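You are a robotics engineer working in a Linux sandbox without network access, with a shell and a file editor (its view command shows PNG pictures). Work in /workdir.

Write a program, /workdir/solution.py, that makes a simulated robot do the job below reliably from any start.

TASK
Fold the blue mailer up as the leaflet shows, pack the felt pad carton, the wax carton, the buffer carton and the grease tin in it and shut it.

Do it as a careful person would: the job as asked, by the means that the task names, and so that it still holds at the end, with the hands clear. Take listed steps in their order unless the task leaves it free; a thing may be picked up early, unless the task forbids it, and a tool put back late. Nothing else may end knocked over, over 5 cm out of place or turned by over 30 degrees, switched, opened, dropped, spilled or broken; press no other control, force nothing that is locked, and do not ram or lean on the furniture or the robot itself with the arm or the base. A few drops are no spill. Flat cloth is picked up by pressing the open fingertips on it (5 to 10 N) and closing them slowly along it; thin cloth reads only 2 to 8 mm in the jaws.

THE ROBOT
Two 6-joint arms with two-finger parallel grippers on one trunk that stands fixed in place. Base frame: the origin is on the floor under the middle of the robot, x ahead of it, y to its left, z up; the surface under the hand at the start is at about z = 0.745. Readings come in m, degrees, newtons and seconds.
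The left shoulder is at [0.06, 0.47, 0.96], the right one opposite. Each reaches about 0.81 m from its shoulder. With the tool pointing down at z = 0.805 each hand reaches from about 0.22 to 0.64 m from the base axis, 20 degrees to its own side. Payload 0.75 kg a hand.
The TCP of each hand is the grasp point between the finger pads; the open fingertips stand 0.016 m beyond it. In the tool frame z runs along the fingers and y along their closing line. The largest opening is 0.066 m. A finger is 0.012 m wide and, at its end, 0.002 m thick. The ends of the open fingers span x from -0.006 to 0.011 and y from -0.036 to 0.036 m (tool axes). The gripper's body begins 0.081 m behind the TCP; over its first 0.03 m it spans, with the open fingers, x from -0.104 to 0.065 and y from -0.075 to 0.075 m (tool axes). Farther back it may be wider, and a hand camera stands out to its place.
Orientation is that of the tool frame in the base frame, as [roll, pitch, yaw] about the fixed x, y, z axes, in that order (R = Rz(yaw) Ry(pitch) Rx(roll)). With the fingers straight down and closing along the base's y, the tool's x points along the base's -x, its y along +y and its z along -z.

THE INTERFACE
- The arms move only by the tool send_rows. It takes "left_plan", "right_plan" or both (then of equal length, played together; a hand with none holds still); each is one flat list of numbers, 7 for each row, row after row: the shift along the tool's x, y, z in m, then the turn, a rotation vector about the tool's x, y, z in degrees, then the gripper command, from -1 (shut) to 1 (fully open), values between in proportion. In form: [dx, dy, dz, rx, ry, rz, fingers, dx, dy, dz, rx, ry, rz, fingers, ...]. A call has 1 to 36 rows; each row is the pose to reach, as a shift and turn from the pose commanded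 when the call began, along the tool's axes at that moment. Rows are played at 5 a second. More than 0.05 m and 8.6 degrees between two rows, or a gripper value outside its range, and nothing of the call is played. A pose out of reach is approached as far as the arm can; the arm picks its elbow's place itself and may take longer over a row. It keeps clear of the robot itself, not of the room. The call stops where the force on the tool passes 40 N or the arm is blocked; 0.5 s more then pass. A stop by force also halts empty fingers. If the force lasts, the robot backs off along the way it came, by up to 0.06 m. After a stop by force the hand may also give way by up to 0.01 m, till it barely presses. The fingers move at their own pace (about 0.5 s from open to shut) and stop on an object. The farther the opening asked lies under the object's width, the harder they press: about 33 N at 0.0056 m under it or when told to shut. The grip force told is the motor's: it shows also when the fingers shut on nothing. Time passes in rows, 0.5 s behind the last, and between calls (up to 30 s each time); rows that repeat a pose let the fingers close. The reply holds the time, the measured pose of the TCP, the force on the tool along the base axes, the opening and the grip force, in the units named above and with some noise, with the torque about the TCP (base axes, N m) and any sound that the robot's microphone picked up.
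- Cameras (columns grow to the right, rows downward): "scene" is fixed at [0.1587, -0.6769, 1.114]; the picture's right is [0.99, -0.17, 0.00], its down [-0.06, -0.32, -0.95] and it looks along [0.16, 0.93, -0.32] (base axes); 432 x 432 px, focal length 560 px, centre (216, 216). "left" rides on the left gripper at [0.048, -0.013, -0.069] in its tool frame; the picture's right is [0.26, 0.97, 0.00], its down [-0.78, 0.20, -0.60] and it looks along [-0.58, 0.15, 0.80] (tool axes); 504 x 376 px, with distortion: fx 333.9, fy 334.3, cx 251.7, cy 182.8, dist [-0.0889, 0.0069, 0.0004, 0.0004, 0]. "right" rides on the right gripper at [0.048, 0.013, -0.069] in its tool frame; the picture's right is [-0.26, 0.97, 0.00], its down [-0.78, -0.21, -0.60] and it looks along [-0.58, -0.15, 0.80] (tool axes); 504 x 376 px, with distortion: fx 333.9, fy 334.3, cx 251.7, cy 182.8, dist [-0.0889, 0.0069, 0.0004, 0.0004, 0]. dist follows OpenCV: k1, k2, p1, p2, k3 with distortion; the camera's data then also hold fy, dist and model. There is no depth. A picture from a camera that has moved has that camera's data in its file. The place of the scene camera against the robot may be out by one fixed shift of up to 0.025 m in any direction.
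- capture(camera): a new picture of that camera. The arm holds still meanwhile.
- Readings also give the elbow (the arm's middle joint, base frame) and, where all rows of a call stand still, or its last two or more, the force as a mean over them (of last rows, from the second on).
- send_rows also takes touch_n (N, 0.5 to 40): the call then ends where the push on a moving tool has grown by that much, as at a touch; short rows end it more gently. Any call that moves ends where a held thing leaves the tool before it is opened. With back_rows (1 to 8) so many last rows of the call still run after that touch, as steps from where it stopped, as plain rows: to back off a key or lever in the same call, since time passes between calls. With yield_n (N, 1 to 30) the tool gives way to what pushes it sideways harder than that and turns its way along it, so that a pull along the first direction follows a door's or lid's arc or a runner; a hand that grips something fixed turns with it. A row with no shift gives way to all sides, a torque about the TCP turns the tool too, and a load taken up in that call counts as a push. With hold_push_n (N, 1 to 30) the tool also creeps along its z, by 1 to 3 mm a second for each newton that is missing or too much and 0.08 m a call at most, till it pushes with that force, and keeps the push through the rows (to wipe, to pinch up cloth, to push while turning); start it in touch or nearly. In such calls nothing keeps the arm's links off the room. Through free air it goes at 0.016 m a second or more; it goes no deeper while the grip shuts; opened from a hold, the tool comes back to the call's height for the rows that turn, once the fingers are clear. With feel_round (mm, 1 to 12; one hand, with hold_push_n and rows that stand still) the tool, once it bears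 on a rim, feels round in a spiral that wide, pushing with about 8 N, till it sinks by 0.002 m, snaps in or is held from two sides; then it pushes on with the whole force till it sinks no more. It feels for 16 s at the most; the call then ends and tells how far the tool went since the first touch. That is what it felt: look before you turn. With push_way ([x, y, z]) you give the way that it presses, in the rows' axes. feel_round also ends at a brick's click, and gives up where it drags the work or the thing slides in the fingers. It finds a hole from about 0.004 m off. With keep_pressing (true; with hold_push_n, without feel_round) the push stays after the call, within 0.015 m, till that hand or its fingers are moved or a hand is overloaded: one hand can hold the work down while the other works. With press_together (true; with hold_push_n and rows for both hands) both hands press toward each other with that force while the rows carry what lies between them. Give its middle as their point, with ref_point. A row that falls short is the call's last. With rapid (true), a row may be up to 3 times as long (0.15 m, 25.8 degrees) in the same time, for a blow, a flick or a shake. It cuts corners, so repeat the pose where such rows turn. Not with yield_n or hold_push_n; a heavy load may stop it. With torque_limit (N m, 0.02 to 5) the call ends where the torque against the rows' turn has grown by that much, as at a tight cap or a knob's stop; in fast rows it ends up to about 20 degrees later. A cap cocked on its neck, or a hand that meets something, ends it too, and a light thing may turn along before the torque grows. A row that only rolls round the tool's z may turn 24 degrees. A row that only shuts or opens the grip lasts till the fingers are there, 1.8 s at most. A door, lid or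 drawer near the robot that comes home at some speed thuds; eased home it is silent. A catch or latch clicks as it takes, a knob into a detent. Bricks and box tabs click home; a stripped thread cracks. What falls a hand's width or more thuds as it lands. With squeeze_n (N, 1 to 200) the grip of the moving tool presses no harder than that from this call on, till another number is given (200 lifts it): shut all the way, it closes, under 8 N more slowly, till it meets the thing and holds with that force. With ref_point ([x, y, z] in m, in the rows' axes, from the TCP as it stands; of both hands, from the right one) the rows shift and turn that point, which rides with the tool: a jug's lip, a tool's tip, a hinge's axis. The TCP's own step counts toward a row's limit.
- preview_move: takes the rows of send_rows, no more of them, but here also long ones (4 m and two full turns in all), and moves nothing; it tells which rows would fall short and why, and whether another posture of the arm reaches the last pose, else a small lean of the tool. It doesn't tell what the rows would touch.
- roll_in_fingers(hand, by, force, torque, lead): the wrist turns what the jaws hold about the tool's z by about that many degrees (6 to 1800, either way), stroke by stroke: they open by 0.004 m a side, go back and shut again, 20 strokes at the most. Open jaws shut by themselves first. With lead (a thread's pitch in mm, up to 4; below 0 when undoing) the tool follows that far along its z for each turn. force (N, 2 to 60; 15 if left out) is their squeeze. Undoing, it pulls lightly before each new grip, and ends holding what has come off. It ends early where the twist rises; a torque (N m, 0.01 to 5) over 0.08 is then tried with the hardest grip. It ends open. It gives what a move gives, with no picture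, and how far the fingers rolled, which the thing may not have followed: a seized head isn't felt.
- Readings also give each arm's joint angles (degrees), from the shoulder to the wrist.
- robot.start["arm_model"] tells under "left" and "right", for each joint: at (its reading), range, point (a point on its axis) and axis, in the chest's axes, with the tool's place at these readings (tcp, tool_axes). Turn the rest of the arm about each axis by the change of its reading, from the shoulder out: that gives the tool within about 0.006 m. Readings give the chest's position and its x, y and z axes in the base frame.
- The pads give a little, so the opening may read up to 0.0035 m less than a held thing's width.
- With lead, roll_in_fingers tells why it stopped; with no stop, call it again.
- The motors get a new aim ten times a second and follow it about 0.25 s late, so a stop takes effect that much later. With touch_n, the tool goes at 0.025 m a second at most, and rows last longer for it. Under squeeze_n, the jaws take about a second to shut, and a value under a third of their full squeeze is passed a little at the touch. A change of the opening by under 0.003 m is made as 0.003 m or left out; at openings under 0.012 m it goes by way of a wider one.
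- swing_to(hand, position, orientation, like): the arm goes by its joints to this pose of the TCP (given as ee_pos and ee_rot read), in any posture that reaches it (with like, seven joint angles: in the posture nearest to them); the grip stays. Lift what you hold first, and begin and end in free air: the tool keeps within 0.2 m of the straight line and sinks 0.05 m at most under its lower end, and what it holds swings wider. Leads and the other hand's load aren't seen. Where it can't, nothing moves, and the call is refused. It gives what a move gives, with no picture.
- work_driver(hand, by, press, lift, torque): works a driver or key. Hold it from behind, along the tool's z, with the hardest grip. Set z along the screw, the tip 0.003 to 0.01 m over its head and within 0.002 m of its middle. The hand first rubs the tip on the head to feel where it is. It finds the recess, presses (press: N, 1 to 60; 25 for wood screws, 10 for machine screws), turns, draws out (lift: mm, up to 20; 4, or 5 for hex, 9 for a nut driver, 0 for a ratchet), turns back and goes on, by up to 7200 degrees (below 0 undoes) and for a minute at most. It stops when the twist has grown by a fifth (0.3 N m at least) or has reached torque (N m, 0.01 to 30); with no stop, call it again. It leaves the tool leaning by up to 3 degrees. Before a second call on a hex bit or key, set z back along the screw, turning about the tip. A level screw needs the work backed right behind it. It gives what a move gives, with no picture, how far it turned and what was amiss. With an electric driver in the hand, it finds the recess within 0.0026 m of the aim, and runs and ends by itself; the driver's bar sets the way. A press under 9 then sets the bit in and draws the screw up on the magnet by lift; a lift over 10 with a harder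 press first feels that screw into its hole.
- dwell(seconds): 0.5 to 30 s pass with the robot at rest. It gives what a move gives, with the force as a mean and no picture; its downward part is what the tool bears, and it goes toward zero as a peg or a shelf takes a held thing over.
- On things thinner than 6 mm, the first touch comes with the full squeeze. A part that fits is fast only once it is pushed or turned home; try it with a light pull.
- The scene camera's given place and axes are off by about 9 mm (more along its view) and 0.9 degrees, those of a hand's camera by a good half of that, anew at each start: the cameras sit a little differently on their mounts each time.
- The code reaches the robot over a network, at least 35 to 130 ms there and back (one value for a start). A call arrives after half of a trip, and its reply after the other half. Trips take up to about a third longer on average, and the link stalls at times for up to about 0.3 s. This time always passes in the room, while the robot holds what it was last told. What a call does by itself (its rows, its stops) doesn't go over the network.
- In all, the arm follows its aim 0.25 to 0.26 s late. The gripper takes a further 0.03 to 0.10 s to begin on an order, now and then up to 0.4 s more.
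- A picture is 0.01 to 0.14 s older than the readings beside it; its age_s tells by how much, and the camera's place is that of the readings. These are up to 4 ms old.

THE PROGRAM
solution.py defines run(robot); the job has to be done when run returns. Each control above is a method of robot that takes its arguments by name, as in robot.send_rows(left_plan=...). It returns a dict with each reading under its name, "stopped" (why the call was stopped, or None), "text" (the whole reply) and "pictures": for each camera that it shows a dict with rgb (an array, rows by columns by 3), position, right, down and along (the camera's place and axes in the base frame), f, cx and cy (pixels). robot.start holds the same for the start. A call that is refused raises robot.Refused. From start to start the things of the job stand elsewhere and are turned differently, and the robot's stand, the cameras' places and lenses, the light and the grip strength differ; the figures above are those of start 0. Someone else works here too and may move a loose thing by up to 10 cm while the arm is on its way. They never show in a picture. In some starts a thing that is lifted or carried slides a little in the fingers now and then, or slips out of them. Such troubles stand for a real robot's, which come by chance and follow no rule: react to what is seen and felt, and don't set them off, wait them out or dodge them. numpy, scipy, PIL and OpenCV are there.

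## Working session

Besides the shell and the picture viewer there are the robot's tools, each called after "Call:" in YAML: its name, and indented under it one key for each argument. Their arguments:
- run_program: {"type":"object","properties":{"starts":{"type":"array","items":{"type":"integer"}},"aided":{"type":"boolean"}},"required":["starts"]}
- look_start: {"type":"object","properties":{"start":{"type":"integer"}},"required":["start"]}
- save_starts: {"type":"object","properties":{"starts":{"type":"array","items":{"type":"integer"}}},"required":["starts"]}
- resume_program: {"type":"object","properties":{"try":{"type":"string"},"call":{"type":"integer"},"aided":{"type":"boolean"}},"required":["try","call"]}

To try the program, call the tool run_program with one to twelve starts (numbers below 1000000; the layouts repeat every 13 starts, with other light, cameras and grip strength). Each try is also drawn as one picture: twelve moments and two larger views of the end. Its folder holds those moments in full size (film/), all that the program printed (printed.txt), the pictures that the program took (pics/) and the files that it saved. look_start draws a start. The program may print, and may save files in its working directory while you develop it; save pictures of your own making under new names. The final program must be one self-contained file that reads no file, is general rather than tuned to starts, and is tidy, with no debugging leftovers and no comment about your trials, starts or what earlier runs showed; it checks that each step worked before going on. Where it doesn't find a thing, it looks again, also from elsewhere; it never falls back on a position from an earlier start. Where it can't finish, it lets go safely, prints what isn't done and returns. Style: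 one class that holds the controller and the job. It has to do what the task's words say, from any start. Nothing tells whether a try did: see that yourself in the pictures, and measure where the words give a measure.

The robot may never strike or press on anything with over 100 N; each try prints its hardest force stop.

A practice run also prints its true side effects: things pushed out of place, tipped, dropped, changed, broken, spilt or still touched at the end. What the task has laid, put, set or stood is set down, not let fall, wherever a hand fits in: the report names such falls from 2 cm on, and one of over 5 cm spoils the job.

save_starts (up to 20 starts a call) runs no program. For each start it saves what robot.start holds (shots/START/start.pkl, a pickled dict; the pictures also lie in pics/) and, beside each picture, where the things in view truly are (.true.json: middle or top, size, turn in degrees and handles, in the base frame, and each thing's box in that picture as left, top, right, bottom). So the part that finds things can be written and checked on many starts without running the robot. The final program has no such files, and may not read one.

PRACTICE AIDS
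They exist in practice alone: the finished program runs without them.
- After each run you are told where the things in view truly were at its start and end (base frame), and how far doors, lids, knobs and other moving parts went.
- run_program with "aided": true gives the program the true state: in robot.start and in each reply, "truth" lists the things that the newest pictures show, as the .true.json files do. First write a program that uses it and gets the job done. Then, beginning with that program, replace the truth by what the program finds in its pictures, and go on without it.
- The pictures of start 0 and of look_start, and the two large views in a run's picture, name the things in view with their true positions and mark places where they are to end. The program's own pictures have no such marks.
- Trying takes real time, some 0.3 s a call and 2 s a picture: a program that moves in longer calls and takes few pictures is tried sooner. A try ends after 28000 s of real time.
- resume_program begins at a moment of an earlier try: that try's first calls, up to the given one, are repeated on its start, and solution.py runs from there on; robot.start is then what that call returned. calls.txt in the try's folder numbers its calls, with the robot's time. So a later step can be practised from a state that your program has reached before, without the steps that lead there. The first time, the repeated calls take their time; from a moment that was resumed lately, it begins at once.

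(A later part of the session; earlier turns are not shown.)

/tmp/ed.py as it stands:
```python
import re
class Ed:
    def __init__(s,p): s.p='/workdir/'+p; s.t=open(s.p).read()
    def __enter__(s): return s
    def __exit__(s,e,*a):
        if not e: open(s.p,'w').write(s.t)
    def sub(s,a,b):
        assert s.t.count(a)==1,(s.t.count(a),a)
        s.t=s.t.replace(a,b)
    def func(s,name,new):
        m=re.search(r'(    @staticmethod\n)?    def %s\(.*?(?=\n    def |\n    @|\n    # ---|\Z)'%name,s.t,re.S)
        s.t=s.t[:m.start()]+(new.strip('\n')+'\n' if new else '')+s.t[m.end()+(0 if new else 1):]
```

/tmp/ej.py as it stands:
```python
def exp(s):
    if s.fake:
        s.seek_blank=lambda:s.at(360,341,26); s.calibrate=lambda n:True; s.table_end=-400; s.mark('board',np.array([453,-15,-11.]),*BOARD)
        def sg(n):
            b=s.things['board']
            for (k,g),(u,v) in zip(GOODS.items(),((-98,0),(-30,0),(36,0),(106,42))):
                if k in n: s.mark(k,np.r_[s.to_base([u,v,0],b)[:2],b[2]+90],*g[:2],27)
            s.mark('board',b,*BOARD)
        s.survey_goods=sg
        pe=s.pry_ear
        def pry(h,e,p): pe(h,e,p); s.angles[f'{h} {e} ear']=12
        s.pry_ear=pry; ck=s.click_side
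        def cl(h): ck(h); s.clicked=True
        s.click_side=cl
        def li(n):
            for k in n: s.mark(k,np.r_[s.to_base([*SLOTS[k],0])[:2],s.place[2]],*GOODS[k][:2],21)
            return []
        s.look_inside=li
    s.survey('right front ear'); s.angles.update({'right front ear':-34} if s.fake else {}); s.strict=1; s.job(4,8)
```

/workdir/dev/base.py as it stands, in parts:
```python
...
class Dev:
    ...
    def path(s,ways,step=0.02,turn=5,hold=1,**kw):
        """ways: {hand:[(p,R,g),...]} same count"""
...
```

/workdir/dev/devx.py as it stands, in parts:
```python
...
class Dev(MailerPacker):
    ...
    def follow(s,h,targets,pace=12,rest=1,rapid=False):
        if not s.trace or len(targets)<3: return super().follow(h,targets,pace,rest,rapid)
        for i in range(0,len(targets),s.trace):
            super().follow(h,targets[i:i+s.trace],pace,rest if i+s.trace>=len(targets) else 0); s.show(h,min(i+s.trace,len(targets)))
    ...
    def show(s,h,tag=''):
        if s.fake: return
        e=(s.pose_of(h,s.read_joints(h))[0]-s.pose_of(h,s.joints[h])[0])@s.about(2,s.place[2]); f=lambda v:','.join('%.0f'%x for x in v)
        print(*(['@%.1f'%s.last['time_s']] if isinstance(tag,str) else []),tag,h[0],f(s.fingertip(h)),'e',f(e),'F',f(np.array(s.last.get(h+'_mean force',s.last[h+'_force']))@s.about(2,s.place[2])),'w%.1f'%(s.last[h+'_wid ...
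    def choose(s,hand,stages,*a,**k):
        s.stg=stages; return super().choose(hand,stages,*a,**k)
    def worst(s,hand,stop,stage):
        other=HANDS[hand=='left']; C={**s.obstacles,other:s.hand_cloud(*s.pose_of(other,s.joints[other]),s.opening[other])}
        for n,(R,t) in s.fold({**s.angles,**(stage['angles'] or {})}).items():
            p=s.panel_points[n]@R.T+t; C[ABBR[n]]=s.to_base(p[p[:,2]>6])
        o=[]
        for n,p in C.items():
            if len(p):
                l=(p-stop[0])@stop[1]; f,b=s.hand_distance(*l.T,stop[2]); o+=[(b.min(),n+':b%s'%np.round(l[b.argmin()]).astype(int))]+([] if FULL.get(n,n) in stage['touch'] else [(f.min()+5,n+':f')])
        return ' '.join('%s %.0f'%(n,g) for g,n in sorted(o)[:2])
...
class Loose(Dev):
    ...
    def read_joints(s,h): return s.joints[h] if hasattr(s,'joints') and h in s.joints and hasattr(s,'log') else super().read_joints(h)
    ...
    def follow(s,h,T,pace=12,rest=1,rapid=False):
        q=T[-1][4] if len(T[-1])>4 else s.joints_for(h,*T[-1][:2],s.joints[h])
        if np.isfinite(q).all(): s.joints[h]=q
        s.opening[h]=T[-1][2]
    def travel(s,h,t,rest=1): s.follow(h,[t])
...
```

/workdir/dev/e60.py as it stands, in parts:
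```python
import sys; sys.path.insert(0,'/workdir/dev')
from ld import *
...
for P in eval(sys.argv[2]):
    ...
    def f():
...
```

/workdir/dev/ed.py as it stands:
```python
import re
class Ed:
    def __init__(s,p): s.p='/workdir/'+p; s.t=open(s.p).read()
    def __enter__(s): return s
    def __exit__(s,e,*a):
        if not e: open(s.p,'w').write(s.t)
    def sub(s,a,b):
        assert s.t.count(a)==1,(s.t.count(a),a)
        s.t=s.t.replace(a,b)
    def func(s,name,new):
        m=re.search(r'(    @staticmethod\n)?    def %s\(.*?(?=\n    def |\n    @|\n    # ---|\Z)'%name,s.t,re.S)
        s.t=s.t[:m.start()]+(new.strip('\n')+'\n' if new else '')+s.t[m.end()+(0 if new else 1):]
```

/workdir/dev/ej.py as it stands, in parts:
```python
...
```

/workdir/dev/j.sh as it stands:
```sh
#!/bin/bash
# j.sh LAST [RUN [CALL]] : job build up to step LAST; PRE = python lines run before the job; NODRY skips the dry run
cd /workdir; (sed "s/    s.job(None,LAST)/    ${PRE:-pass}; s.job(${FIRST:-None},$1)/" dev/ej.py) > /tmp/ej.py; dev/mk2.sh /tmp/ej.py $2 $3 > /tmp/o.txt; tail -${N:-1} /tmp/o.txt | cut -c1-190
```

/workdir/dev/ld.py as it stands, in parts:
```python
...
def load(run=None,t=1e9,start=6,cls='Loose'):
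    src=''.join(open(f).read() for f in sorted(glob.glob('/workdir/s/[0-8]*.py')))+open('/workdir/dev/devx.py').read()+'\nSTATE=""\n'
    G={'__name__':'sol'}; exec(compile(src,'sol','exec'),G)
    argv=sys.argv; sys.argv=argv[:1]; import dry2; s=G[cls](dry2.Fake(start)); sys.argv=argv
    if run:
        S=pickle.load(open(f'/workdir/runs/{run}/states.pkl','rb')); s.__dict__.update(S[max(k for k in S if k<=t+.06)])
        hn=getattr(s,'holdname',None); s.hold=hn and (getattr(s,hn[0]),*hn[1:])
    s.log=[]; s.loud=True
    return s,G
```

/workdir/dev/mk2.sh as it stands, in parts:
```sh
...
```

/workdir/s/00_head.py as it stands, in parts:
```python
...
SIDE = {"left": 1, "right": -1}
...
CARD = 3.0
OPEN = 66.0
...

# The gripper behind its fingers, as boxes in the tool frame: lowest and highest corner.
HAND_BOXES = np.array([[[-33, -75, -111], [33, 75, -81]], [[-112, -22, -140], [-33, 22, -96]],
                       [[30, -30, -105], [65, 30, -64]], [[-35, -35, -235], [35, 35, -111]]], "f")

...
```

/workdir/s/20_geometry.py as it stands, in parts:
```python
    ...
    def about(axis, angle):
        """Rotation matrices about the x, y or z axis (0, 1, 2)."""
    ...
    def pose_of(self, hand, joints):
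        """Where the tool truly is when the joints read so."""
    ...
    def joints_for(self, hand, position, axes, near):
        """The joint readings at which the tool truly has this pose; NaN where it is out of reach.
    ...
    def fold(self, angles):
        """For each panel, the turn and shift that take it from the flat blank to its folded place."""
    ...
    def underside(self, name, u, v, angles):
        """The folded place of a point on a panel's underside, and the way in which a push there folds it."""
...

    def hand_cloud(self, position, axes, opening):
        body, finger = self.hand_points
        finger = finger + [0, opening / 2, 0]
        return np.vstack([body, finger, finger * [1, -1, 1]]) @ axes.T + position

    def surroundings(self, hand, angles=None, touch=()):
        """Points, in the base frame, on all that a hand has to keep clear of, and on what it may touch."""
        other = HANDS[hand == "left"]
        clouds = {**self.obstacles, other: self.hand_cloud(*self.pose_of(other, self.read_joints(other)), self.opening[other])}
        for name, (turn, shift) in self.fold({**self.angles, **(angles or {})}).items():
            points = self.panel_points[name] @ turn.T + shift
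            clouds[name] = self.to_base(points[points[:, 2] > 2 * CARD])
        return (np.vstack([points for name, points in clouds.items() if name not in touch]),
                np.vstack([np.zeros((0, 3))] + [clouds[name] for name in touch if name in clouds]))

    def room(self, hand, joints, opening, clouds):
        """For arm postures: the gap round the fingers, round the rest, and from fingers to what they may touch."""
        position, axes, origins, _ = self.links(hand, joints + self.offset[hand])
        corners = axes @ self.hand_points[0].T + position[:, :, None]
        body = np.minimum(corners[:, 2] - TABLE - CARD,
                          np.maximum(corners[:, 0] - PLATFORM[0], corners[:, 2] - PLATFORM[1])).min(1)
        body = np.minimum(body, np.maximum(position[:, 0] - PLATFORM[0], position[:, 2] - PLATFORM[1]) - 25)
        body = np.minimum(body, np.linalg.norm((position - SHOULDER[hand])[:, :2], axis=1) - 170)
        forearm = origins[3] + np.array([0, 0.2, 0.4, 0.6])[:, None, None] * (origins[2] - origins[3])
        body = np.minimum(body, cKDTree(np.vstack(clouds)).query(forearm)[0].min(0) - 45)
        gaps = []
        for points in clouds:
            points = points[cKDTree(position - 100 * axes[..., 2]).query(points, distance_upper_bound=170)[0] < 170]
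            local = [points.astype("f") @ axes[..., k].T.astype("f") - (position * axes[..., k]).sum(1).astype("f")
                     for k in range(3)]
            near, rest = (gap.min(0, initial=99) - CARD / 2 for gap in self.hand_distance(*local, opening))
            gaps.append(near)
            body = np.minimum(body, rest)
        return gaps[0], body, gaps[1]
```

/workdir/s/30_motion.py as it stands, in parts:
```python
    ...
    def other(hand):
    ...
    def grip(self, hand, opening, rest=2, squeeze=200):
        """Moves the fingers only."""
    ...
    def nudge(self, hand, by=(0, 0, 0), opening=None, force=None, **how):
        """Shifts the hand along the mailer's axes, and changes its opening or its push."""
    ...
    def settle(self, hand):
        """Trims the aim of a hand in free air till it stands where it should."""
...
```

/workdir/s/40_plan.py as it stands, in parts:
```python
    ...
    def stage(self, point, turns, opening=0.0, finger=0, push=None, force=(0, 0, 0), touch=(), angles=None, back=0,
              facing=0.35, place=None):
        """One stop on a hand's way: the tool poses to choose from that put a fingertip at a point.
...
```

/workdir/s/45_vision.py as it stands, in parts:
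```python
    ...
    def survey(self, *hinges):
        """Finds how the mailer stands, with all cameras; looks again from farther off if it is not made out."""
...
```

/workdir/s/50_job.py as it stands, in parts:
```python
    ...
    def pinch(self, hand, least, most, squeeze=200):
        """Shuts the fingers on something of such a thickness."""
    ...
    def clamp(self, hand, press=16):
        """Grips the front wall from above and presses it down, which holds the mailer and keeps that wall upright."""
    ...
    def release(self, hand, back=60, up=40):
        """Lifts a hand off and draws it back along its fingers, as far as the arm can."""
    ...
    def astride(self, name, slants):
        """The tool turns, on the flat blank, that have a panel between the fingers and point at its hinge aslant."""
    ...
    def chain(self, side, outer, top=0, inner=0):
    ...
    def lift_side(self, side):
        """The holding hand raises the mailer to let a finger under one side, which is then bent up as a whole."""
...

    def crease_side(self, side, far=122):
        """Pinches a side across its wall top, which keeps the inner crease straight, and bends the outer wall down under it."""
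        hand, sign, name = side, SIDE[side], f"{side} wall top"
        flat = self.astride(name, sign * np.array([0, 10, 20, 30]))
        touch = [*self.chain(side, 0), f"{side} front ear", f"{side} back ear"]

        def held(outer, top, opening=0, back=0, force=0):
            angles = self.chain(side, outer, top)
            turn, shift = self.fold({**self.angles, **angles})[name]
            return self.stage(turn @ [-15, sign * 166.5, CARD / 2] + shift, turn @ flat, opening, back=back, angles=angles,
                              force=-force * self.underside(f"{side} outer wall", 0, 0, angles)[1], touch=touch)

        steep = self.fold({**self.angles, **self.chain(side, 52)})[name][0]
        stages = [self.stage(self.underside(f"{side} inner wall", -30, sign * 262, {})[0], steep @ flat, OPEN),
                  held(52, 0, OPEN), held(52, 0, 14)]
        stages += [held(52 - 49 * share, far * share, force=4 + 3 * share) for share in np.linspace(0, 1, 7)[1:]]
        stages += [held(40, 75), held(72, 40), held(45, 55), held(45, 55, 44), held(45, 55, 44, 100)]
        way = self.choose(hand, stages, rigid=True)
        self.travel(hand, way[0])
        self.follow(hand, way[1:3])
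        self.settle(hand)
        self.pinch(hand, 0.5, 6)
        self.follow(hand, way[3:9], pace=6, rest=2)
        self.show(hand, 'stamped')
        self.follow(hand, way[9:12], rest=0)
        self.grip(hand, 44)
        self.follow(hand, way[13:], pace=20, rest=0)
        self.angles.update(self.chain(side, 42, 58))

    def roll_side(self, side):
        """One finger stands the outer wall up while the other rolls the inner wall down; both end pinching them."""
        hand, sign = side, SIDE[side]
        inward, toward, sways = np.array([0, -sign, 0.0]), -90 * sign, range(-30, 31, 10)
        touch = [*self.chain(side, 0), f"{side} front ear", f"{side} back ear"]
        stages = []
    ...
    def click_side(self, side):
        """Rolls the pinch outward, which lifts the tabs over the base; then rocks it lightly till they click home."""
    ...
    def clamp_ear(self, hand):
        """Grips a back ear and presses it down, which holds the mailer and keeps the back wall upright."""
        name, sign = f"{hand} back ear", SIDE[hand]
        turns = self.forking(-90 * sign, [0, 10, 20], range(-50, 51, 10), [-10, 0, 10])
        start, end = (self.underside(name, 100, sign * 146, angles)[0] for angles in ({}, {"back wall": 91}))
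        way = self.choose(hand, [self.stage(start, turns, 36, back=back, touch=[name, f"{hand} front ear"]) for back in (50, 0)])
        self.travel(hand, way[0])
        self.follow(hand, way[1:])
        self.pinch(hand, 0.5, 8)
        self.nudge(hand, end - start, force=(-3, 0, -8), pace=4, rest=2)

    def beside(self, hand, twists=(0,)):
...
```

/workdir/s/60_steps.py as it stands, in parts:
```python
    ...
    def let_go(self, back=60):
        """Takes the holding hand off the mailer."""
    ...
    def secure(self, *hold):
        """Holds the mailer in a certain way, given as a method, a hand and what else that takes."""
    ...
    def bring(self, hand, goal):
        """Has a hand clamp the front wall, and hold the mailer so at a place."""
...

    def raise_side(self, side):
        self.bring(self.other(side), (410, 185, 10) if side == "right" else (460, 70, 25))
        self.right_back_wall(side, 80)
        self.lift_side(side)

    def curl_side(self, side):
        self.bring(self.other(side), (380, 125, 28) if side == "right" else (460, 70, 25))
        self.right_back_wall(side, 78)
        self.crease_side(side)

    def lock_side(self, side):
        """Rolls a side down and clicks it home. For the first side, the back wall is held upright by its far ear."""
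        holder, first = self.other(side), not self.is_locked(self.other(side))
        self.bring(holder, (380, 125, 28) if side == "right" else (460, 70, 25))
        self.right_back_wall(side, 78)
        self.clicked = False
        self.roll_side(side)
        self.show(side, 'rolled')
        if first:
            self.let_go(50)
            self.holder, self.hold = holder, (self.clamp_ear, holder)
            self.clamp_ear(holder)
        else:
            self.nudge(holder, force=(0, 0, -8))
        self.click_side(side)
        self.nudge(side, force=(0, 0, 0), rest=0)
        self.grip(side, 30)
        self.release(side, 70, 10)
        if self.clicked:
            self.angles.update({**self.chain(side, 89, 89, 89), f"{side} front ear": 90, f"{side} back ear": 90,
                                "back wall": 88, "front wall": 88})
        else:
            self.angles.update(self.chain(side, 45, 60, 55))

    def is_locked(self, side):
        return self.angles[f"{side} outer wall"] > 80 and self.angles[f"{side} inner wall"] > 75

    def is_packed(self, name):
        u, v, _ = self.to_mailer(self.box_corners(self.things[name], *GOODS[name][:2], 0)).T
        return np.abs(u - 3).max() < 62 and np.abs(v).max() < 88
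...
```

```bash
cd /workdir; python3 - <<'E'
import sys; sys.path.insert(0,'/workdir/dev')
from ed import Ed
with Ed('s/50_job.py') as e:
    e.sub('''        flat = self.astride(name, sign * np.array([0, 10, 20, 30]))
        touch =''','''        flat = self.astride(name, sign * np.array([0, 8, 16, 24]))
        spots = np.repeat([(u, sign * 166.5, CARD / 2) for u in (-15, 0, 15, 30)], len(flat), 0)
        flat = np.tile(flat, (4, 1, 1))
        touch =''')
    e.sub('''self.stage(turn @ [-15, sign * 166.5, CARD / 2] + shift, turn @ flat''','''self.stage(spots @ turn.T + shift, turn @ flat''')
    e.sub('''self.underside(f"{side} inner wall", -30, sign * 262, {})[0], steep''','''self.underside(f"{side} inner wall", 0, sign * 262, {})[0], steep''')
E
python3 dev/e60.py right "[(380,125,28),(380,90,28),(380,80,10)]" 1;python3 dev/e60.py right "[(x,y,h) for x in (360,400) for y in (75,100) for h in (-15,0,15,30,45)]"
```

```text
{'base': 0, 'fw': 88, 'bw': 69, 'lid': 0, 'flap': 0, 'lfe': 80, 'lbe': 71, 'lw': 1, 'low': 1, 'lwt': 0, 'liw': 0, 'rfe': 89, 'rbe': 76, 'rw': 0, 'row': 35, 'rwt': 2, 'riw': 2} [ 454.9 -197.4  172. ] -103.63309914418299
choose l q5 28 cost 7 gap 40 26 30 | -90/20/-0 -90/20/-0 -90/20/-0
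choose r q5 41 cost 175 gap 28 11 11 11 11 11 11 -3 -16 11 11 11 10 40 | 54/44/118 28/27/149 -44/34/-131 -21/26/-157 fw:b[  3  35 -96] -15 rfe:b[  8  22 -85] -4
choose l q5 52 cost 1 gap 38 21 | 10/20/-180 10/20/-180
choose r q5 63 cost 128 gap 24 27 26 27 15 5 10 6 3 3 1 | 78/56/97 78/56/97 31/36/144 -7/30/-172 fw:b[ 28  29 -62] 2 fw:f 3
choose l q5 27 cost 8 gap 33 23 22 | -90/20/-0 -90/20/-0 -90/20/-0
(380, 125, 28) clam:7/26 crea:175/-16 | clam:1/21 roll:128/1 clam:8/22
choose l q5 30 cost 12 gap 40 26 30 | -90/20/-0 -90/20/-0 -90/20/-0
choose r q5 42 cost 178 gap 28 11 11 11 11 11 11 -3 -16 11 11 11 10 40 | 54/44/118 28/27/149 -44/34/-131 -21/26/-157 fw:b[  3  35 -96] -15 rfe:b[  8  22 -85] -4
choose l q5 56 cost 1 gap 38 21 | 10/20/-180 10/20/-180
choose r q5 65 cost 148 gap 24 19 18 22 15 5 -6 6 3 3 1 | 78/56/97 78/56/97 31/36/144 -7/30/-172 rw:b[-105    5 -100] -4 row:b[ 47  -3 -46] 18
choose l q5 29 cost 11 gap 33 23 22 | -90/20/-0 -90/20/-0 -90/20/-0
(380, 90, 28) clam:12/26 crea:178/-16 | clam:1/21 roll:148/-6 clam:11/22
choose l q5 24 cost 6 gap 40 34 33 | -90/30/0 -90/30/0 -90/30/0
choose r q5 41 cost 249 gap 28 1 1 1 1 1 1 1 -8 1 1 1 1 40 | 77/39/100 59/16/120 -72/26/-107 -51/13/-128 fw:b[ 36  24 -76] -6 rfe:b[ 36  22 -79] -6
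choose l q5 38 cost 1 gap 40 22 | -35/14/-135 -35/14/-135
choose r q5 55 cost 221 gap 24 20 13 21 8 -3 -6 -8 -6 3 1 | 90/55/90 90/55/90 43/28/133 -7/30/-172 rw:b[-106  -11 -102] -6 lid:b[-100   36  -85] 14
choose l q5 33 cost 5 gap 29 14 13 | -90/50/0 -90/50/0 -90/50/0
(380, 80, 10) clam:6/33 crea:249/-8 | clam:1/22 roll:221/-8 clam:5/13
{'base': 0, 'fw': 88, 'bw': 69, 'lid': 0, 'flap': 0, 'lfe': 80, 'lbe': 71, 'lw': 1, 'low': 1, 'lwt': 0, 'liw': 0, 'rfe': 89, 'rbe': 76, 'rw': 0, 'row': 35, 'rwt': 2, 'riw': 2} [ 454.9 -197.4  172. ] -103.63309914418299
(360, 75, -15) clam:4/23 crea:287/-16 | clam:1/22 roll:150/1 clam:3/22
(360, 75, 0) clam:5/33 crea:200/-11 | clam:1/22 roll:277/-8 clam:4/20
(360, 75, 15) clam:6/26 crea:181/-11 | clam:1/21 roll:217/-8 clam:7/22
(360, 75, 30) clam:19/22 crea:184/-16 | clam:1/27 roll:161/-6 clam:19/22
(360, 75, 45) clam:9/13 crea:167/-16 | clam:1/20 roll:110/1 clam:10/12
(360, 100, -15) clam:4/23 crea:275/-16 | clam:1/22 roll:153/1 clam:3/13
(360, 100, 0) clam:5/33 crea:1656/-11 | clam:1/22 roll:269/-8 clam:4/13
(360, 100, 15) clam:6/26 crea:249/-8 | clam:1/21 roll:207/-8 clam:7/22
(360, 100, 30) clam:20/22 crea:179/-16 | clam:1/27 roll:149/-6 clam:20/22
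(360, 100, 45) clam:10/13 crea:163/-16 | clam:1/20 roll:104/1 clam:10/12
(400, 75, -15) clam:3/23 crea:373/-16 | clam:1/22 roll:151/1 clam:3/22
(400, 75, 0) clam:4/33 crea:286/-8 | clam:1/22 roll:273/-8 clam:3/20
(400, 75, 15) clam:6/33 crea:237/-16 | clam:1/21 roll:201/-8 clam:6/19
(400, 75, 30) clam:15/33 crea:170/-16 | clam:1/21 roll:131/1 clam:14/19
(400, 75, 45) clam:6/27 crea:165/-16 | clam:1/20 roll:107/1 clam:6/19
(400, 100, -15) clam:3/23 X:999/-99 | clam:1/22 roll:155/1 clam:3/22
(400, 100, 0) clam:4/33 crea:1000205/-16 | clam:1/22 roll:260/-18 clam:4/19
(400, 100, 15) clam:6/33 crea:242/-16 | clam:1/21 roll:189/-8 clam:6/13
(400, 100, 30) clam:10/33 crea:168/-16 | clam:1/21 roll:119/1 clam:9/22
(400, 100, 45) clam:7/27 crea:165/-16 | clam:1/20 roll:102/1 clam:8/16
```

```bash
cd /workdir; cat > dev/e61.py <<'E'
import sys; sys.path.insert(0,'/workdir/dev')
from ld import *
s,G=load('101_start6',836); s.loud=False
s.place=np.array(eval(sys.argv[1]),float); s.joints={'left':np.array([30,0,80,0,80,0.]),'right':np.array([30,0,80,0,80,0.])}
s.clamp('left')
try: s.crease_side('right')
except RuntimeError as e: print(e)
for k in (1,8):
  st=s.stg[k]; J=s.joints_for('right',st['position'],st['axes'],1)
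  for i,q in enumerate(J):
    if i//8 in (1,2): R=s.about(2,-s.place[2])@st['axes'][i]; print(k,'u',(i//8-1)*15,'sl',i//2%4*8,'cam%+.0f'%R[0,0],np.round(q).astype(int) if np.isfinite(q).all() else None,s.worst('right',(st['position'][i],st['axes'][i],st['opening']),st)) if k==8 or i//8==1 else 0
E
python3 dev/e61.py "(360,75,0)"
```

```text
1 u 0 sl 0 cam-1 [ 42  30 107  63  31  -8] riw:b[ 58   0 -56] 8 board:f 24
1 u 0 sl 0 cam+1 [ 42  30 108  64  31 172] riw:b[ 58   0 -56] 8 board:f 24
1 u 0 sl 8 cam-1 [ 45  28 113  75  21 -17] riw:b[ 47   0 -63] 1 board:f 24
1 u 0 sl 8 cam+1 [ 45  28 113  76  20 162] riw:b[ 21   0 -54] 10 board:f 24
1 u 0 sl 16 cam-1 [ 49  27 117 105  12 -44] riw:b[ 36   0 -69] -5 board:f 24
1 u 0 sl 16 cam+1 [ 49  27 117 108  12 133] riw:b[ 19   0 -54] 11 board:f 24
1 u 0 sl 24 cam-1 [  53   26  120  174   11 -109] riw:b[ 29   0 -62] 2 board:f 24
1 u 0 sl 24 cam+1 [ 53  26 120 176  11  69] riw:b[-20   0 -73] 8 board:f 24
8 u 0 sl 0 cam-1 [ 59  67  42 -19 102  64] rw:b[ -98    4 -110] -14 lid:b[ -98    5 -111] -14
8 u 0 sl 0 cam+1 [  59   66   43  -18  102 -116] rbe:b[ 56 -13 -74] -9 riw:b[ 58   0 -56] 8
8 u 0 sl 8 cam-1 [ 61  63  51 -24  94  67] fw:b[ 50  21 -83] -9 rfe:b[ 50  22 -81] -8
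8 u 0 sl 8 cam+1 [  62   62   53  -24   94 -112] rbe:b[ 62 -12 -65] -1 rfe:b[-31 -22 -78] 3
8 u 0 sl 16 cam-1 [ 64  59  60 -30  88  71] rfe:b[ 36  22 -87] -6 fw:b[ 37  24 -84] -6
8 u 0 sl 16 cam+1 [  64   59   61  -30   87 -108] fw:b[ -27  -45 -105] -6 rfe:b[-27 -22 -85] -4
8 u 0 sl 24 cam-1 [ 66  57  67 -37  82  76] fw:b[ 19  39 -97] -14 rfe:b[ 22  22 -91] -10
8 u 0 sl 24 cam+1 [  67   56   68  -37   82 -103] fw:b[-16 -25 -96] -15 rfe:b[-18 -22 -91] -10
8 u 15 sl 0 cam-1 [ 58  70  35 -19 105  62] rw:b[ -87    0 -119] -21 lid:b[ -85    2 -116] -20
8 u 15 sl 0 cam+1 [  58   69   37  -19  104 -118] rbe:b[ 41 -13 -74] -10 bw:b[ 67 -29 -63] 2
8 u 15 sl 8 cam-1 [ 60  65  47 -25  96  65] rfe:b[ 55  22 -81] -8 lid:b[-105    6 -108] -7
8 u 15 sl 8 cam+1 [  60   64   48  -25   95 -114] rbe:b[ 53 -13 -67] -3 rfe:b[-35 -22 -78] 3
8 u 15 sl 16 cam-1 [ 62  61  56 -31  89  69] fw:b[ 50  21 -93] -9 riw:b[ 50   0 -73] -9
8 u 15 sl 16 cam+1 [  63   60   57  -31   88 -110] rfe:b[-27 -22 -84] -3 fw:b[-46 -21 -93] 3
8 u 15 sl 24 cam-1 [ 65  58  64 -38  83  74] riw:b[ 40   0 -74] -10 rfe:b[ 21  22 -90] -9
8 u 15 sl 24 cam+1 [  65   58   65  -37   82 -105] rfe:b[-22 -22 -92] -11 fw:b[ -28  -30 -105] -5
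```

```bash
cd /workdir; grep -n "hand_cloud\|hand_distance\|hand_points" s/*.py dev/devx.py | cut -c1-150; python3 - <<'E'
import sys; sys.path.insert(0,'/workdir/dev')
from ed import Ed
with Ed('s/50_job.py') as e:
    e.func('crease_side','''    def crease_side(self, side, far=122):
        """Pinches a side across its wall top, which keeps the inner crease straight, and bends the outer wall down under it."""
        hand, sign, name = side, SIDE[side], f"{side} wall top"
        flat = self.astride(name, sign * np.array([0, 5, 10, 15]))
        spots = np.repeat([(u, sign * 166.5, CARD / 2) for u in (-10, 0, 10)], len(flat), 0)
        flat = np.tile(flat, (3, 1, 1))
        touch = [*self.chain(side, 0), f"{side} front ear", f"{side} back ear"]

        def held(outer, top, opening=0, back=0, force=0):
            angles = self.chain(side, outer, top)
            turn, shift = self.fold({**self.angles, **angles})[name]
            return self.stage(spots @ turn.T + shift, turn @ flat, opening, back=back, angles=angles,
                              force=-force * self.underside(f"{side} outer wall", 0, 0, angles)[1], touch=touch)

        stages, start = [], self.angles[f"{side} outer wall"]
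        steep = self.fold({**self.angles, **self.chain(side, 72)})[name][0] @ flat
        for outer, reach, opening in ((start - 5, 258, OPEN), (start - 2, 226, OPEN), (55, 222, OPEN), (68, 212, 36)):
            point, push = self.underside(f"{side} inner wall", 0, sign * reach, self.chain(side, outer))
            stages.append(self.stage(point, steep, opening, -push, touch=touch, angles=self.chain(side, max(outer, start))))
        stages.append(held(72, 0, 16))
        stages += [held(72 - 69 * share, far * share, force=4 + 3 * share) for share in np.linspace(0, 1, 7)[1:]]
        stages += [held(40, 75), held(72, 40), held(45, 55), held(45, 55, 44), held(45, 55, 44, 100)]
        way = self.choose(hand, stages, rigid=True)
        self.travel(hand, way[0])
        self.follow(hand, way[1:5])
        self.settle(hand)
        self.pinch(hand, 0.5, 6)
        self.follow(hand, way[5:11], pace=6, rest=2)
        self.show(hand, 'stamped')
        self.follow(hand, way[11:14], rest=0)
        self.grip(hand, 44)
        self.follow(hand, way[15:], pace=20, rest=0)
        self.angles.update(self.chain(side, 42, 58))
''')
with Ed('s/00_head.py') as e:
    e.sub('''# The gripper behind its fingers, as boxes in the tool frame: lowest and highest corner.''','''# The left gripper behind its fingers, as boxes in the tool frame: lowest and highest corner. The right is its mirror image.''')
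    e.sub('[[30, -30, -105], [65, 30, -64]]','[[30, -28, -105], [65, 6, -64]]')
with Ed('s/20_geometry.py') as e:
    e.sub('''    def hand_cloud(self, position, axes, opening):
        body, finger = self.hand_points
        finger = finger + [0, opening / 2, 0]
        return np.vstack([body, finger, finger * [1, -1, 1]]) @ axes.T + position''','''    def hand_cloud(self, hand, joints, opening):
        position, axes = self.pose_of(hand, joints)
        body, finger = self.hand_points
        finger = finger + [0, opening / 2, 0]
        return np.vstack([body * [1, SIDE[hand], 1], finger, finger * [1, -1, 1]]) @ axes.T + position''')
    e.sub('self.hand_cloud(*self.pose_of(other, self.read_joints(other)), self.opening[other])','self.hand_cloud(other, self.read_joints(other), self.opening[other])')
    e.sub('''        corners = axes @ self''','''        axes = axes * [1, SIDE[hand], 1]
        corners = axes @ self''')
with Ed('dev/devx.py') as e:
    e.sub('s.hand_cloud(*s.pose_of(other,s.joints[other]),s.opening[other])','s.hand_cloud(other,s.joints[other],s.opening[other])')
    e.sub('l=(p-stop[0])@stop[1];','l=(p-stop[0])@stop[1]*[1,SIDE[hand],1];')
E
```

```text
s/10_init.py:25:        self.hand_points = self.hand_surface()
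s/20_geometry.py:93:    def hand_distance(x, y, z, opening):
s/20_geometry.py:116:    def hand_cloud(self, position, axes, opening):
s/20_geometry.py:117:        body, finger = self.hand_points
s/20_geometry.py:124:        clouds = {**self.obstacles, other: self.hand_cloud(*self.pose_of(other, self.read_joints(other)), self.opening[other])}
s/20_geometry.py:134:        corners = axes @ self.hand_points[0].T + position[:, :, None]
s/20_geometry.py:146:            near, rest = (gap.min(0, initial=99) - CARD / 2 for gap in self.hand_distance(*local, opening))
s/50_job.py:42:        across = SIDE[hand] * (points[:, 1, None] + turns[:, 1] @ (self.hand_points[0] - [2, 0, 16]).T)
dev/devx.py:86:        other=HANDS[hand=='left']; C={**s.obstacles,other:s.hand_cloud(*s.pose_of(other,s.joints[other]),s.opening[other])}
dev/devx.py:92:                l=(p-stop[0])@stop[1]; f,b=s.hand_distance(*l.T,stop[2]); o+=[(b.min(),n+':b%s'%np.round(l[b.argmin()]).astype(int))]+(
```

```bash
cd /workdir; python3 dev/e60.py right "[(360,75,-10),(360,80,0),(380,80,-20)]" 1 | grep -v "^choose l";python3 dev/e60.py right "[(x,y,h) for x in (340,370,400) for y in (75,100) for h in (-25,-10,5,20)]" | cut -d'|' -f1
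```

```text
{'base': 0, 'fw': 88, 'bw': 69, 'lid': 0, 'flap': 0, 'lfe': 80, 'lbe': 71, 'lw': 1, 'low': 1, 'lwt': 0, 'liw': 0, 'rfe': 89, 'rbe': 76, 'rw': 0, 'row': 35, 'rwt': 2, 'riw': 2} [ 454.9 -197.4  172. ] -103.63309914418299
choose r q5 28 cost 116 gap 40 40 40 40 9 9 9 9 9 9 -0 9 9 9 9 40 | 60/21/-62 42/14/-43 -73/36/76 -45/14/45 rfe:b[-32  22 -80] 1 rbe:b[ 32  10 -63] 4
choose r q5 -43 cost 154 gap 17 17 15 17 22 17 10 6 3 3 1 | 55/60/109 55/60/109 31/36/144 -7/30/-172 fw:b[ 28 -29 -62] 2 fw:f 3
(360, 75, -10) clam:4/23 crea:116/-0 | clam:1/22 roll:154/1 clam:3/22
choose r q5 31 cost 116 gap 40 40 40 40 9 9 9 9 9 9 -0 9 9 9 9 40 | 60/21/-62 42/14/-43 -73/36/76 -45/14/45 rfe:b[-32  22 -80] 1 rbe:b[ 32  10 -63] 4
choose r q5 45 cost 275 gap 24 20 16 21 2 -7 -7 -8 -8 -7 -7 | 90/55/90 90/55/90 117/22/64 -11/20/-168 flap:b[ -29  -28 -163] -6 lid:b[ -39  -12 -103] -6
(360, 80, 0) clam:5/33 crea:116/-0 | clam:1/22 roll:275/-8 clam:4/20
choose r q5 31 cost 137 gap 40 40 40 40 9 9 9 9 9 8 -4 9 9 9 9 40 | 49/23/-51 31/18/-32 -65/38/70 -33/18/34 rfe:b[-29  22 -84] -3 fw:b[-43  25 -94] 3
choose r q5 -37 cost 140 gap 18 18 18 25 13 17 10 6 3 3 1 | 66/57/103 66/57/103 31/36/144 -7/30/-172 fw:b[ 28 -29 -62] 2 fw:f 3
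(380, 80, -20) clam:3/23 crea:137/-4 | clam:1/22 roll:140/1 clam:3/22
{'base': 0, 'fw': 88, 'bw': 69, 'lid': 0, 'flap': 0, 'lfe': 80, 'lbe': 71, 'lw': 1, 'low': 1, 'lwt': 0, 'liw': 0, 'rfe': 89, 'rbe': 76, 'rw': 0, 'row': 35, 'rwt': 2, 'riw': 2} [ 454.9 -197.4  172. ] -103.63309914418299
(340, 75, -25) clam:3/23 crea:138/-2 
(340, 75, -10) clam:4/33 crea:113/-0 
(340, 75, 5) clam:6/26 crea:110/-0 
(340, 75, 20) clam:8/13 crea:111/-0 
(340, 100, -25) clam:3/23 X:999/-99 
(340, 100, -10) clam:4/33 crea:127/-0 
(340, 100, 5) clam:6/26 crea:120/-0 
(340, 100, 20) clam:8/13 crea:117/-1 
(370, 75, -25) clam:3/23 crea:126/-0 
(370, 75, -10) clam:4/23 crea:119/-0 
(370, 75, 5) clam:5/33 crea:114/-0 
(370, 75, 20) clam:6/26 crea:115/-0 
(370, 100, -25) clam:3/23 X:999/-99 
(370, 100, -10) clam:4/23 X:999/-99 
(370, 100, 5) clam:5/33 crea:130/-4 
(370, 100, 20) clam:6/26 crea:125/-4 
(400, 75, -25) clam:3/23 X:999/-99 
(400, 75, -10) clam:3/23 crea:132/-4 
(400, 75, 5) clam:4/33 crea:124/-1 
(400, 75, 20) clam:6/33 crea:125/-1 
(400, 100, -25) clam:3/23 X:999/-99 
(400, 100, -10) clam:3/23 X:999/-99 
(400, 100, 5) clam:4/33 X:999/-99 
(400, 100, 20) clam:6/33 crea:179/-14 
```

```bash
cd /workdir; awk '/def observe/,0' s/45_vision.py; cat s/47_goods.py
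```

```text
    def observe(self, views, hinges=()):
        """Fits the mailer's place and angles to pictures, where the hinges named may be anywhere; tells if all agrees."""
        place, angles, outcomes = self.place, self.angles, []

        def residuals():
            return self.mailer_misfit(views)

        def trial(name, angle):
            self.angles[name] = angle
            return self.discord(residuals(), 10) + abs(angle - angles[name]) / 20000

        areas = [{**view, "rays": [view["rays"][0][:0], *view["rays"][1:]]} for view in views]
        for turn in (None, 0, -30, 30):
            self.place, self.angles = place + [0, 0, turn or 0], dict(angles)
            if turn is not None:
                self.fit(self.place_knobs(self.place, 100), lambda: self.mailer_misfit(areas), (80, 80, 60, 60, 40, 40, 25, 15, 8, 5))
            for name in hinges:
                lowest = -48.0 if self.angles[PANELS[name][0]] > 30 else 0.0
                self.angles[name] = min([angles[name], *np.arange(lowest, 121, 6)], key=lambda angle: trial(name, angle))
            knobs = [(self.angles, name, angle, 5 if name in hinges else 0.2 + min(abs(angle), 20) / 10)
                     for name, angle in self.angles.items() if name != "base"]
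            self.fit(self.place_knobs(self.place) + knobs, residuals, (12, 8, 5, 3, 2, 1.5, 1.5))
            outcomes.append((self.discord(residuals()), self.place, self.angles))
            if outcomes[-1][0] < 0.16:
                break
        discord, self.place, self.angles = min(outcomes, key=lambda outcome: outcome[0])
        return discord < 0.3

    def lookouts(self, hand, point, distances, toward=0, spread=180, slants=(0, 45)):
        """A stage whose poses show a point (x, y, and its height if any) clear of the fingers, seen toward a heading."""
        eye, lens = self.eye[hand]
        sight = lens @ [0, -0.2, 1] / np.hypot(0.2, 1)
        looks = self.turns @ sight
        slant = np.degrees(np.arccos(np.clip(-looks[:, 2], -1, 1)))
        aside = (np.degrees(np.arctan2(looks[:, 1], looks[:, 0])) - toward + 180) % 360 - 180
        turns = self.turns[(slant >= slants[0]) & (slant <= slants[1]) & (np.abs(aside) <= spread) & (self.turns[:, 2, 2] < -0.45)]
        points = np.vstack([turns @ ([2, 0, 16] - eye - distance * sight) for distance in distances])
        return self.stage(points + [*point, 0][:3], np.tile(turns, (len(distances), 1, 1)), OPEN, place=(0, 0, 0))

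    def look_from(self, hand, stage):
        """Takes a hand to one of a stage's poses, and a picture from there once the arm is at rest."""
        self.travel(hand, self.choose(hand, [stage])[0])
        self.play(hand, [(self.joints[hand], OPEN, np.zeros(3))], 1)
        return self.view(hand)

    def calibrate(self, count):
        """Finds how the joints' readings and the cameras are off, from pictures of the flat blank; tells if all agree."""
        views = [self.sample_mailer(self.view("scene"), True)]
        for hand in HANDS:
            stage = self.lookouts(hand, self.to_base([20, -40 * (hand == "right"), 0])[:2], (220, 280, 350, 430), slants=(0, 55))
            joints = self.joints_for(hand, stage["position"], stage["axes"], 1)
            kept = np.flatnonzero(((joints > JOINT_RANGE[0] + 15) & (joints < JOINT_RANGE[1] - 15)).all(1)
                                  & (joints[:, 4] > 20) & (np.abs(joints[:, 3]) < 100))
            kept = self.random.permutation(kept)[:600]
            kept = kept[np.minimum(*self.room(hand, joints[kept], OPEN, self.surroundings(hand))[:2]) > 60]
            chosen = [self.joints[hand]]
            for _ in range(count):
                apart = np.linalg.norm((joints[kept, None] - chosen) * [2, 2, 2, 1, 1, 0.7], axis=-1).min(1)
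                chosen.append(joints[kept[apart.argmax()]])
            for _ in range(count):
                nearest = 1 + np.argmin([np.abs(each - self.joints[hand]).max() for each in chosen[1:]])
                self.travel(hand, (None, None, OPEN, None, chosen.pop(nearest)), 3)
                views.append(self.sample_mailer(self.view(hand), True))
                own = [view for view in views if view["camera"] == hand]
                self.fit(self.camera_knobs(hand), lambda: self.mailer_misfit(own, True), (40, 25, 15, 8, 4))
            self.park(hand, 400)
        views.append(self.sample_mailer(self.view("scene"), True))
        knobs = self.place_knobs(self.place) + [knob for camera in self.mount for knob in self.camera_knobs(camera)]
        self.fit(knobs, lambda: self.mailer_misfit(views, True), (30, 15, 8, 4, 2, 1.5, 1, 1, 1))
        return max(self.discord(self.mailer_misfit([view], True)) for view in views) < 0.25

    def park(self, hand, distance=340, panel="base"):
        """Takes a hand to its own side, out of the other's way, where its camera overlooks the mailer and a panel."""
        turn, shift = self.fold(self.angles)[panel]
        point = self.to_base(0.75 * (turn @ self.panel_points[panel].mean(0) + shift)) - [0, 0, TABLE]
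        stage = self.lookouts(hand, point, (distance, distance + 40), -90 * SIDE[hand], 50, (30, 52))
        self.travel(hand, self.choose(hand, [stage])[0], 3)

    def survey(self, *hinges):
        """Finds how the mailer stands, with all cameras; looks again from farther off if it is not made out."""
        for distance in (340, 400, 460):
            free = [hand for hand in HANDS if hand != self.holder]
            for hand in free:
                self.park(hand, distance, *hinges[-1:])
            views = [self.sample_mailer(self.view(camera)) for camera in ("scene", *free)]
            if self.observe(views, hinges):
                return
        raise RuntimeError("the mailer is not made out")

    def find_goods(self, view, name, height):
        """The place of one of the goods in a picture, if it is seen whole, standing at that height; else None."""
        length, width, tint = GOODS[name]
        red, green, blue = np.moveaxis(np.log((view["rgb"] + 6) / TABLE_TINT), 2, 0)
        hue = (red - green + 1j * (blue - green)) * np.exp(-1j * np.radians(tint))
        mask = (hue.real > 0.35) & (np.abs(np.angle(hue, True)) < 20) & (view["rgb"].max(2) > 35)
        count, labels = cv2.connectedComponents(self.grow(mask, 4).astype(np.uint8))
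        for label in range(1, count):
            blob = mask & (labels == label)
            if blob.sum() > 150:
                spots = self.land(view, self.rays(view, blob), height + GOODS_HEIGHT * (1 if length == width else 0.5))
                middle, size, heading = cv2.minAreaRect(spots.astype("f"))
                excess = np.sort(size) - [width, length]
                if excess.min() > -8 and excess.max() < 14:
                    return np.array([*middle, heading + 90 * (size[0] < size[1])])
        return None

    def box_corners(self, place, length, width, height):
        return self.to_base([(u * length / 2, v * width / 2, height) for u, v in ((1, 1), (-1, 1), (-1, -1), (1, -1))], place)

    def find_board(self, view, middle):
        """Searches a top view round a point for the board, a rectangle darker than the table; None if it is not there."""
        position, axes = self.camera_pose(view)
        grid = np.stack(np.meshgrid(*middle[:, None] + np.arange(-250, 251, 2), [TABLE + BOARD[2]]), -1).reshape(-1, 3)
        pixels = cv2.projectPoints((grid - position) @ axes, np.zeros(3), np.zeros(3), view["lens"], view["dist"])[0]
        red, green, blue = np.moveaxis(view["rgb"], 2, 0)
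        shade = np.where(self.grow((red > 1.15 * blue + 3) & (red > 45), -2), np.log(green + 6), np.nan)
        top = cv2.remap(shade, pixels.reshape(251, 251, 2).astype("f"), None, cv2.INTER_LINEAR, borderValue=np.nan)
        length, width, best = BOARD[0] // 2, BOARD[1] // 2, (0.35, None)
        for heading in range(0, 180, 2):
            turn = cv2.getRotationMatrix2D((125, 125), heading, 1)
            rises = np.gradient(cv2.warpAffine(top, turn, top.shape, borderValue=np.nan))
            sides, ends = (cv2.blur(np.nan_to_num(np.clip(rise / 0.06, -1, 1)), size)
                           for rise, size in zip(rises, ((length, 2), (2, width))))
            score = (np.roll(sides, -width // 2, 0) - np.roll(sides, width // 2, 0)
                     + np.roll(ends, -length // 2, 1) - np.roll(ends, length // 2, 1))[70:181, 70:181] / 4
            _, most, _, cell = cv2.minMaxLoc(score)
            if most > best[0]:
                best = (most, np.r_[middle + 2 * (np.array(cell) - 55) @ turn[:, :2], heading])
        return best[1]

    def mark(self, name, place, length, width, height):
        """Notes where a thing stands, and its top as an obstacle."""
        self.things[name] = place
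        self.obstacles[name] = self.to_base([(u, v, height) for u in np.linspace(-length / 2, length / 2, length // 12 + 2)
                                             for v in np.linspace(-width / 2, width / 2, width // 12 + 2)], place)

    def footing(self, place):
        """The height at which a thing stands: on the board, in the mailer or on the table."""
        for under, size in ((self.things["board"], BOARD), (self.place, (123, 200, CARD))):
            if cv2.pointPolygonTest(self.box_corners(under, *size)[:, :2].astype("f"), tuple(place[:2]), False) > 0:
                return size[2]
        return 0.0

    def find_table_end(self, view):
        """Notes how far to the right a picture shows the table to go."""
        colour = np.log((view["rgb"] + 6) / TABLE_TINT)
        wood = self.largest(self.grow(np.abs(colour - colour[..., 1:2]).max(2) < 0.1, -3) & (view["rgb"].max(2) > 60))
        if wood.sum() > 5000:
            self.table_end = min(self.table_end, np.percentile(self.land(view, self.rays(view, wood, 3000), 0)[:, 1], 1))

    def survey_goods(self, names):
        """Finds the board and these goods, looking round for them if they are not where they were."""
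        known = [self.things["board"][:2]] if "board" in self.things else []
        missing = {"board", *names}
        for spot in known + [(450, -200), (560, -280), (500, -80), (350, -120), (380, -320), (620, -150)]:
            for _ in range(2):
                view = self.look_from("right", self.lookouts("right", spot, (330, 380), slants=(0, 25)))
                self.find_table_end(view)
                found = [place[:2] for name in GOODS if (place := self.find_goods(view, name, BOARD[2])) is not None]
                board = self.find_board(view, np.mean(found or [spot], 0))
                if board is not None and "board" in missing and np.linalg.norm(board[:2] - spot) < 50:
                    self.mark("board", board, *BOARD)
                    missing.remove("board")
                if "board" not in missing or (board is None and not found):
                    break
                spot = np.mean(found, 0) if board is None else board[:2]
            for name in sorted(missing) if "board" not in missing else ():
                place = self.find_goods(view, name, BOARD[2])
                place = place if place is None else self.find_goods(view, name, self.footing(place))
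                if place is not None:
                    self.mark(name, place, *GOODS[name][:2], self.footing(place) + GOODS_HEIGHT)
                    missing.remove(name)
            if not missing:
                return
        raise RuntimeError(f"not found: {', '.join(sorted(missing))}")
```

```bash
cd /workdir; python3 - <<'E'
import sys; sys.path.insert(0,'/workdir/dev')
from ed import Ed
with Ed('s/60_steps.py') as e:
    e.func('raise_side','''    def raise_side(self, side):
        self.bring(self.other(side), (410, 185, 10) if side == "right" else (460, 70, 25))
        self.lift_side(side)
''')
    e.func('curl_side','''    def curl_side(self, side):
        self.bring(self.other(side), (370, 80, 15) if side == "right" else (460, 70, 25))
        self.crease_side(side)
''')
    e.func('lock_side','''    def lock_side(self, side):
        """Rolls a side down and clicks it home. For the first side, the back and front walls are held upright in turn."""
        holder, first = self.other(side), not self.is_locked(self.other(side))
        self.bring(holder, (380, 125, 28) if side == "right" else (460, 70, 25))
        if first:
            self.secure(self.clamp_ear, holder)
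        self.clicked = False
        self.roll_side(side)
        self.show(side, 'rolled')
        self.angles.update(self.chain(side, 90, 60, 118))
        if first:
            self.let_go(50)
            self.holder = side
            self.survey()
            self.clamp(holder, 8)
            self.holder, self.hold = holder, (self.clamp, holder)
        else:
            self.nudge(holder, force=(0, 0, -8))
        self.click_side(side)
        self.nudge(side, force=(0, 0, 0), rest=0)
        self.grip(side, 30)
        self.release(side, 70, 10)
        self.nudge(holder, force=(0, 0, -16))
        if self.clicked:
            self.angles.update({**self.chain(side, 89, 89, 89), f"{side} front ear": 90, f"{side} back ear": 90,
                                "back wall": 88, "front wall": 88})
        else:
            self.angles.update(self.chain(side, 45, 60, 55))
''')
with Ed('s/50_job.py') as e:
    e.sub('''        self.nudge(hand, end - start, force=(-3, 0, -8), pace=4, rest=2)
''','''        self.nudge(hand, end - start, force=(-3, 0, -12), pace=4, rest=2)
        self.angles["back wall"] = 90
''')
E
START=6 N=16 PRE="s.trace=2; s.strict=1" FIRST=7 dev/j.sh 8 101_start6 430
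```

```text
== 7 right side creased @1026
park r q5 52 cost 0 gap 40 | 89/41/76
crease_si r q5 42 cost 219 gap 40 40 40 40 9 9 9 9 9 3 -23 2 -2 9 9 16 | 60/21/-62 42/14/-43 -73/36/76 -45/14/45 left:b[ -10    0 -220] -15 rfe:b[-33  22 -80] 1
park r q5 81 cost 0 gap 40 | 75/20/-105
== 8 right side locked @1026
park r q5 66 cost 0 gap 40 | 62/30/-105
park l q5 52 cost 0 gap 40 | -73/14/165
park r q5 66 cost 0 gap 40 | 62/30/-105
clamp_ear l q5 56 cost 1 gap 35 29 | 10/30/-0 10/30/-0
park r q5 66 cost 0 gap 40 | 62/30/-105
roll_side r q5 63 cost 131 gap 24 19 14 14 13 5 8 6 3 3 0 | 78/56/97 78/56/97 31/36/144 -7/30/-172 fw:b[ 29 -29 -62] 2 fw:f 4
park l q5 54 cost 0 gap 40 | -28/30/60
clamp l q5 27 cost 9 gap 33 23 22 | -90/20/-0 -90/20/-0 -90/20/-0
park r q5 64 cost 1 gap 40 | 62/20/120
dry ok: robot 118 s, cpu 2.4 s, max rotvec step 7.6state at 843.6 for 101_start6 call 430 time 843.6
```

```bash
cd /workdir; START=6 N=16 PRE="s.trace=2; s.strict=1; s.angles.update(s.chain('right',35)); s.let_go(); s.survey()" FIRST=7 dev/j.sh 8 101_start6 424 | grep -v park
```

```text
clamp l q5 31 cost 6 gap 40 34 33 | -90/30/0 -90/30/0 -90/30/0
crease_si r q5 42 cost 130 gap 39 39 40 40 9 9 9 9 9 7 -1 9 9 9 9 40 | 60/21/-62 42/14/-43 -73/36/76 -45/14/45 rfe:b[-33  22 -80] 1 rbe:b[ 42  10 -61] 4
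== 8 right side locked @1026
clamp_ear l q5 38 cost 2 gap 40 22 | -35/14/-135 -35/14/-135
roll_side r q5 63 cost 134 gap 24 19 14 14 13 5 8 6 3 3 1 | 78/56/97 78/56/97 31/36/144 -7/30/-172 fw:b[ 28 -29 -62] 2 fw:f 3
clamp l q5 27 cost 8 gap 33 22 22 | -90/20/-0 -90/20/-0 -90/20/-0
dry ok: robot 141 s, cpu 3.5 s, max rotvec step 7.6state at 835.6 for 101_start6 call 424 time 835.6
```

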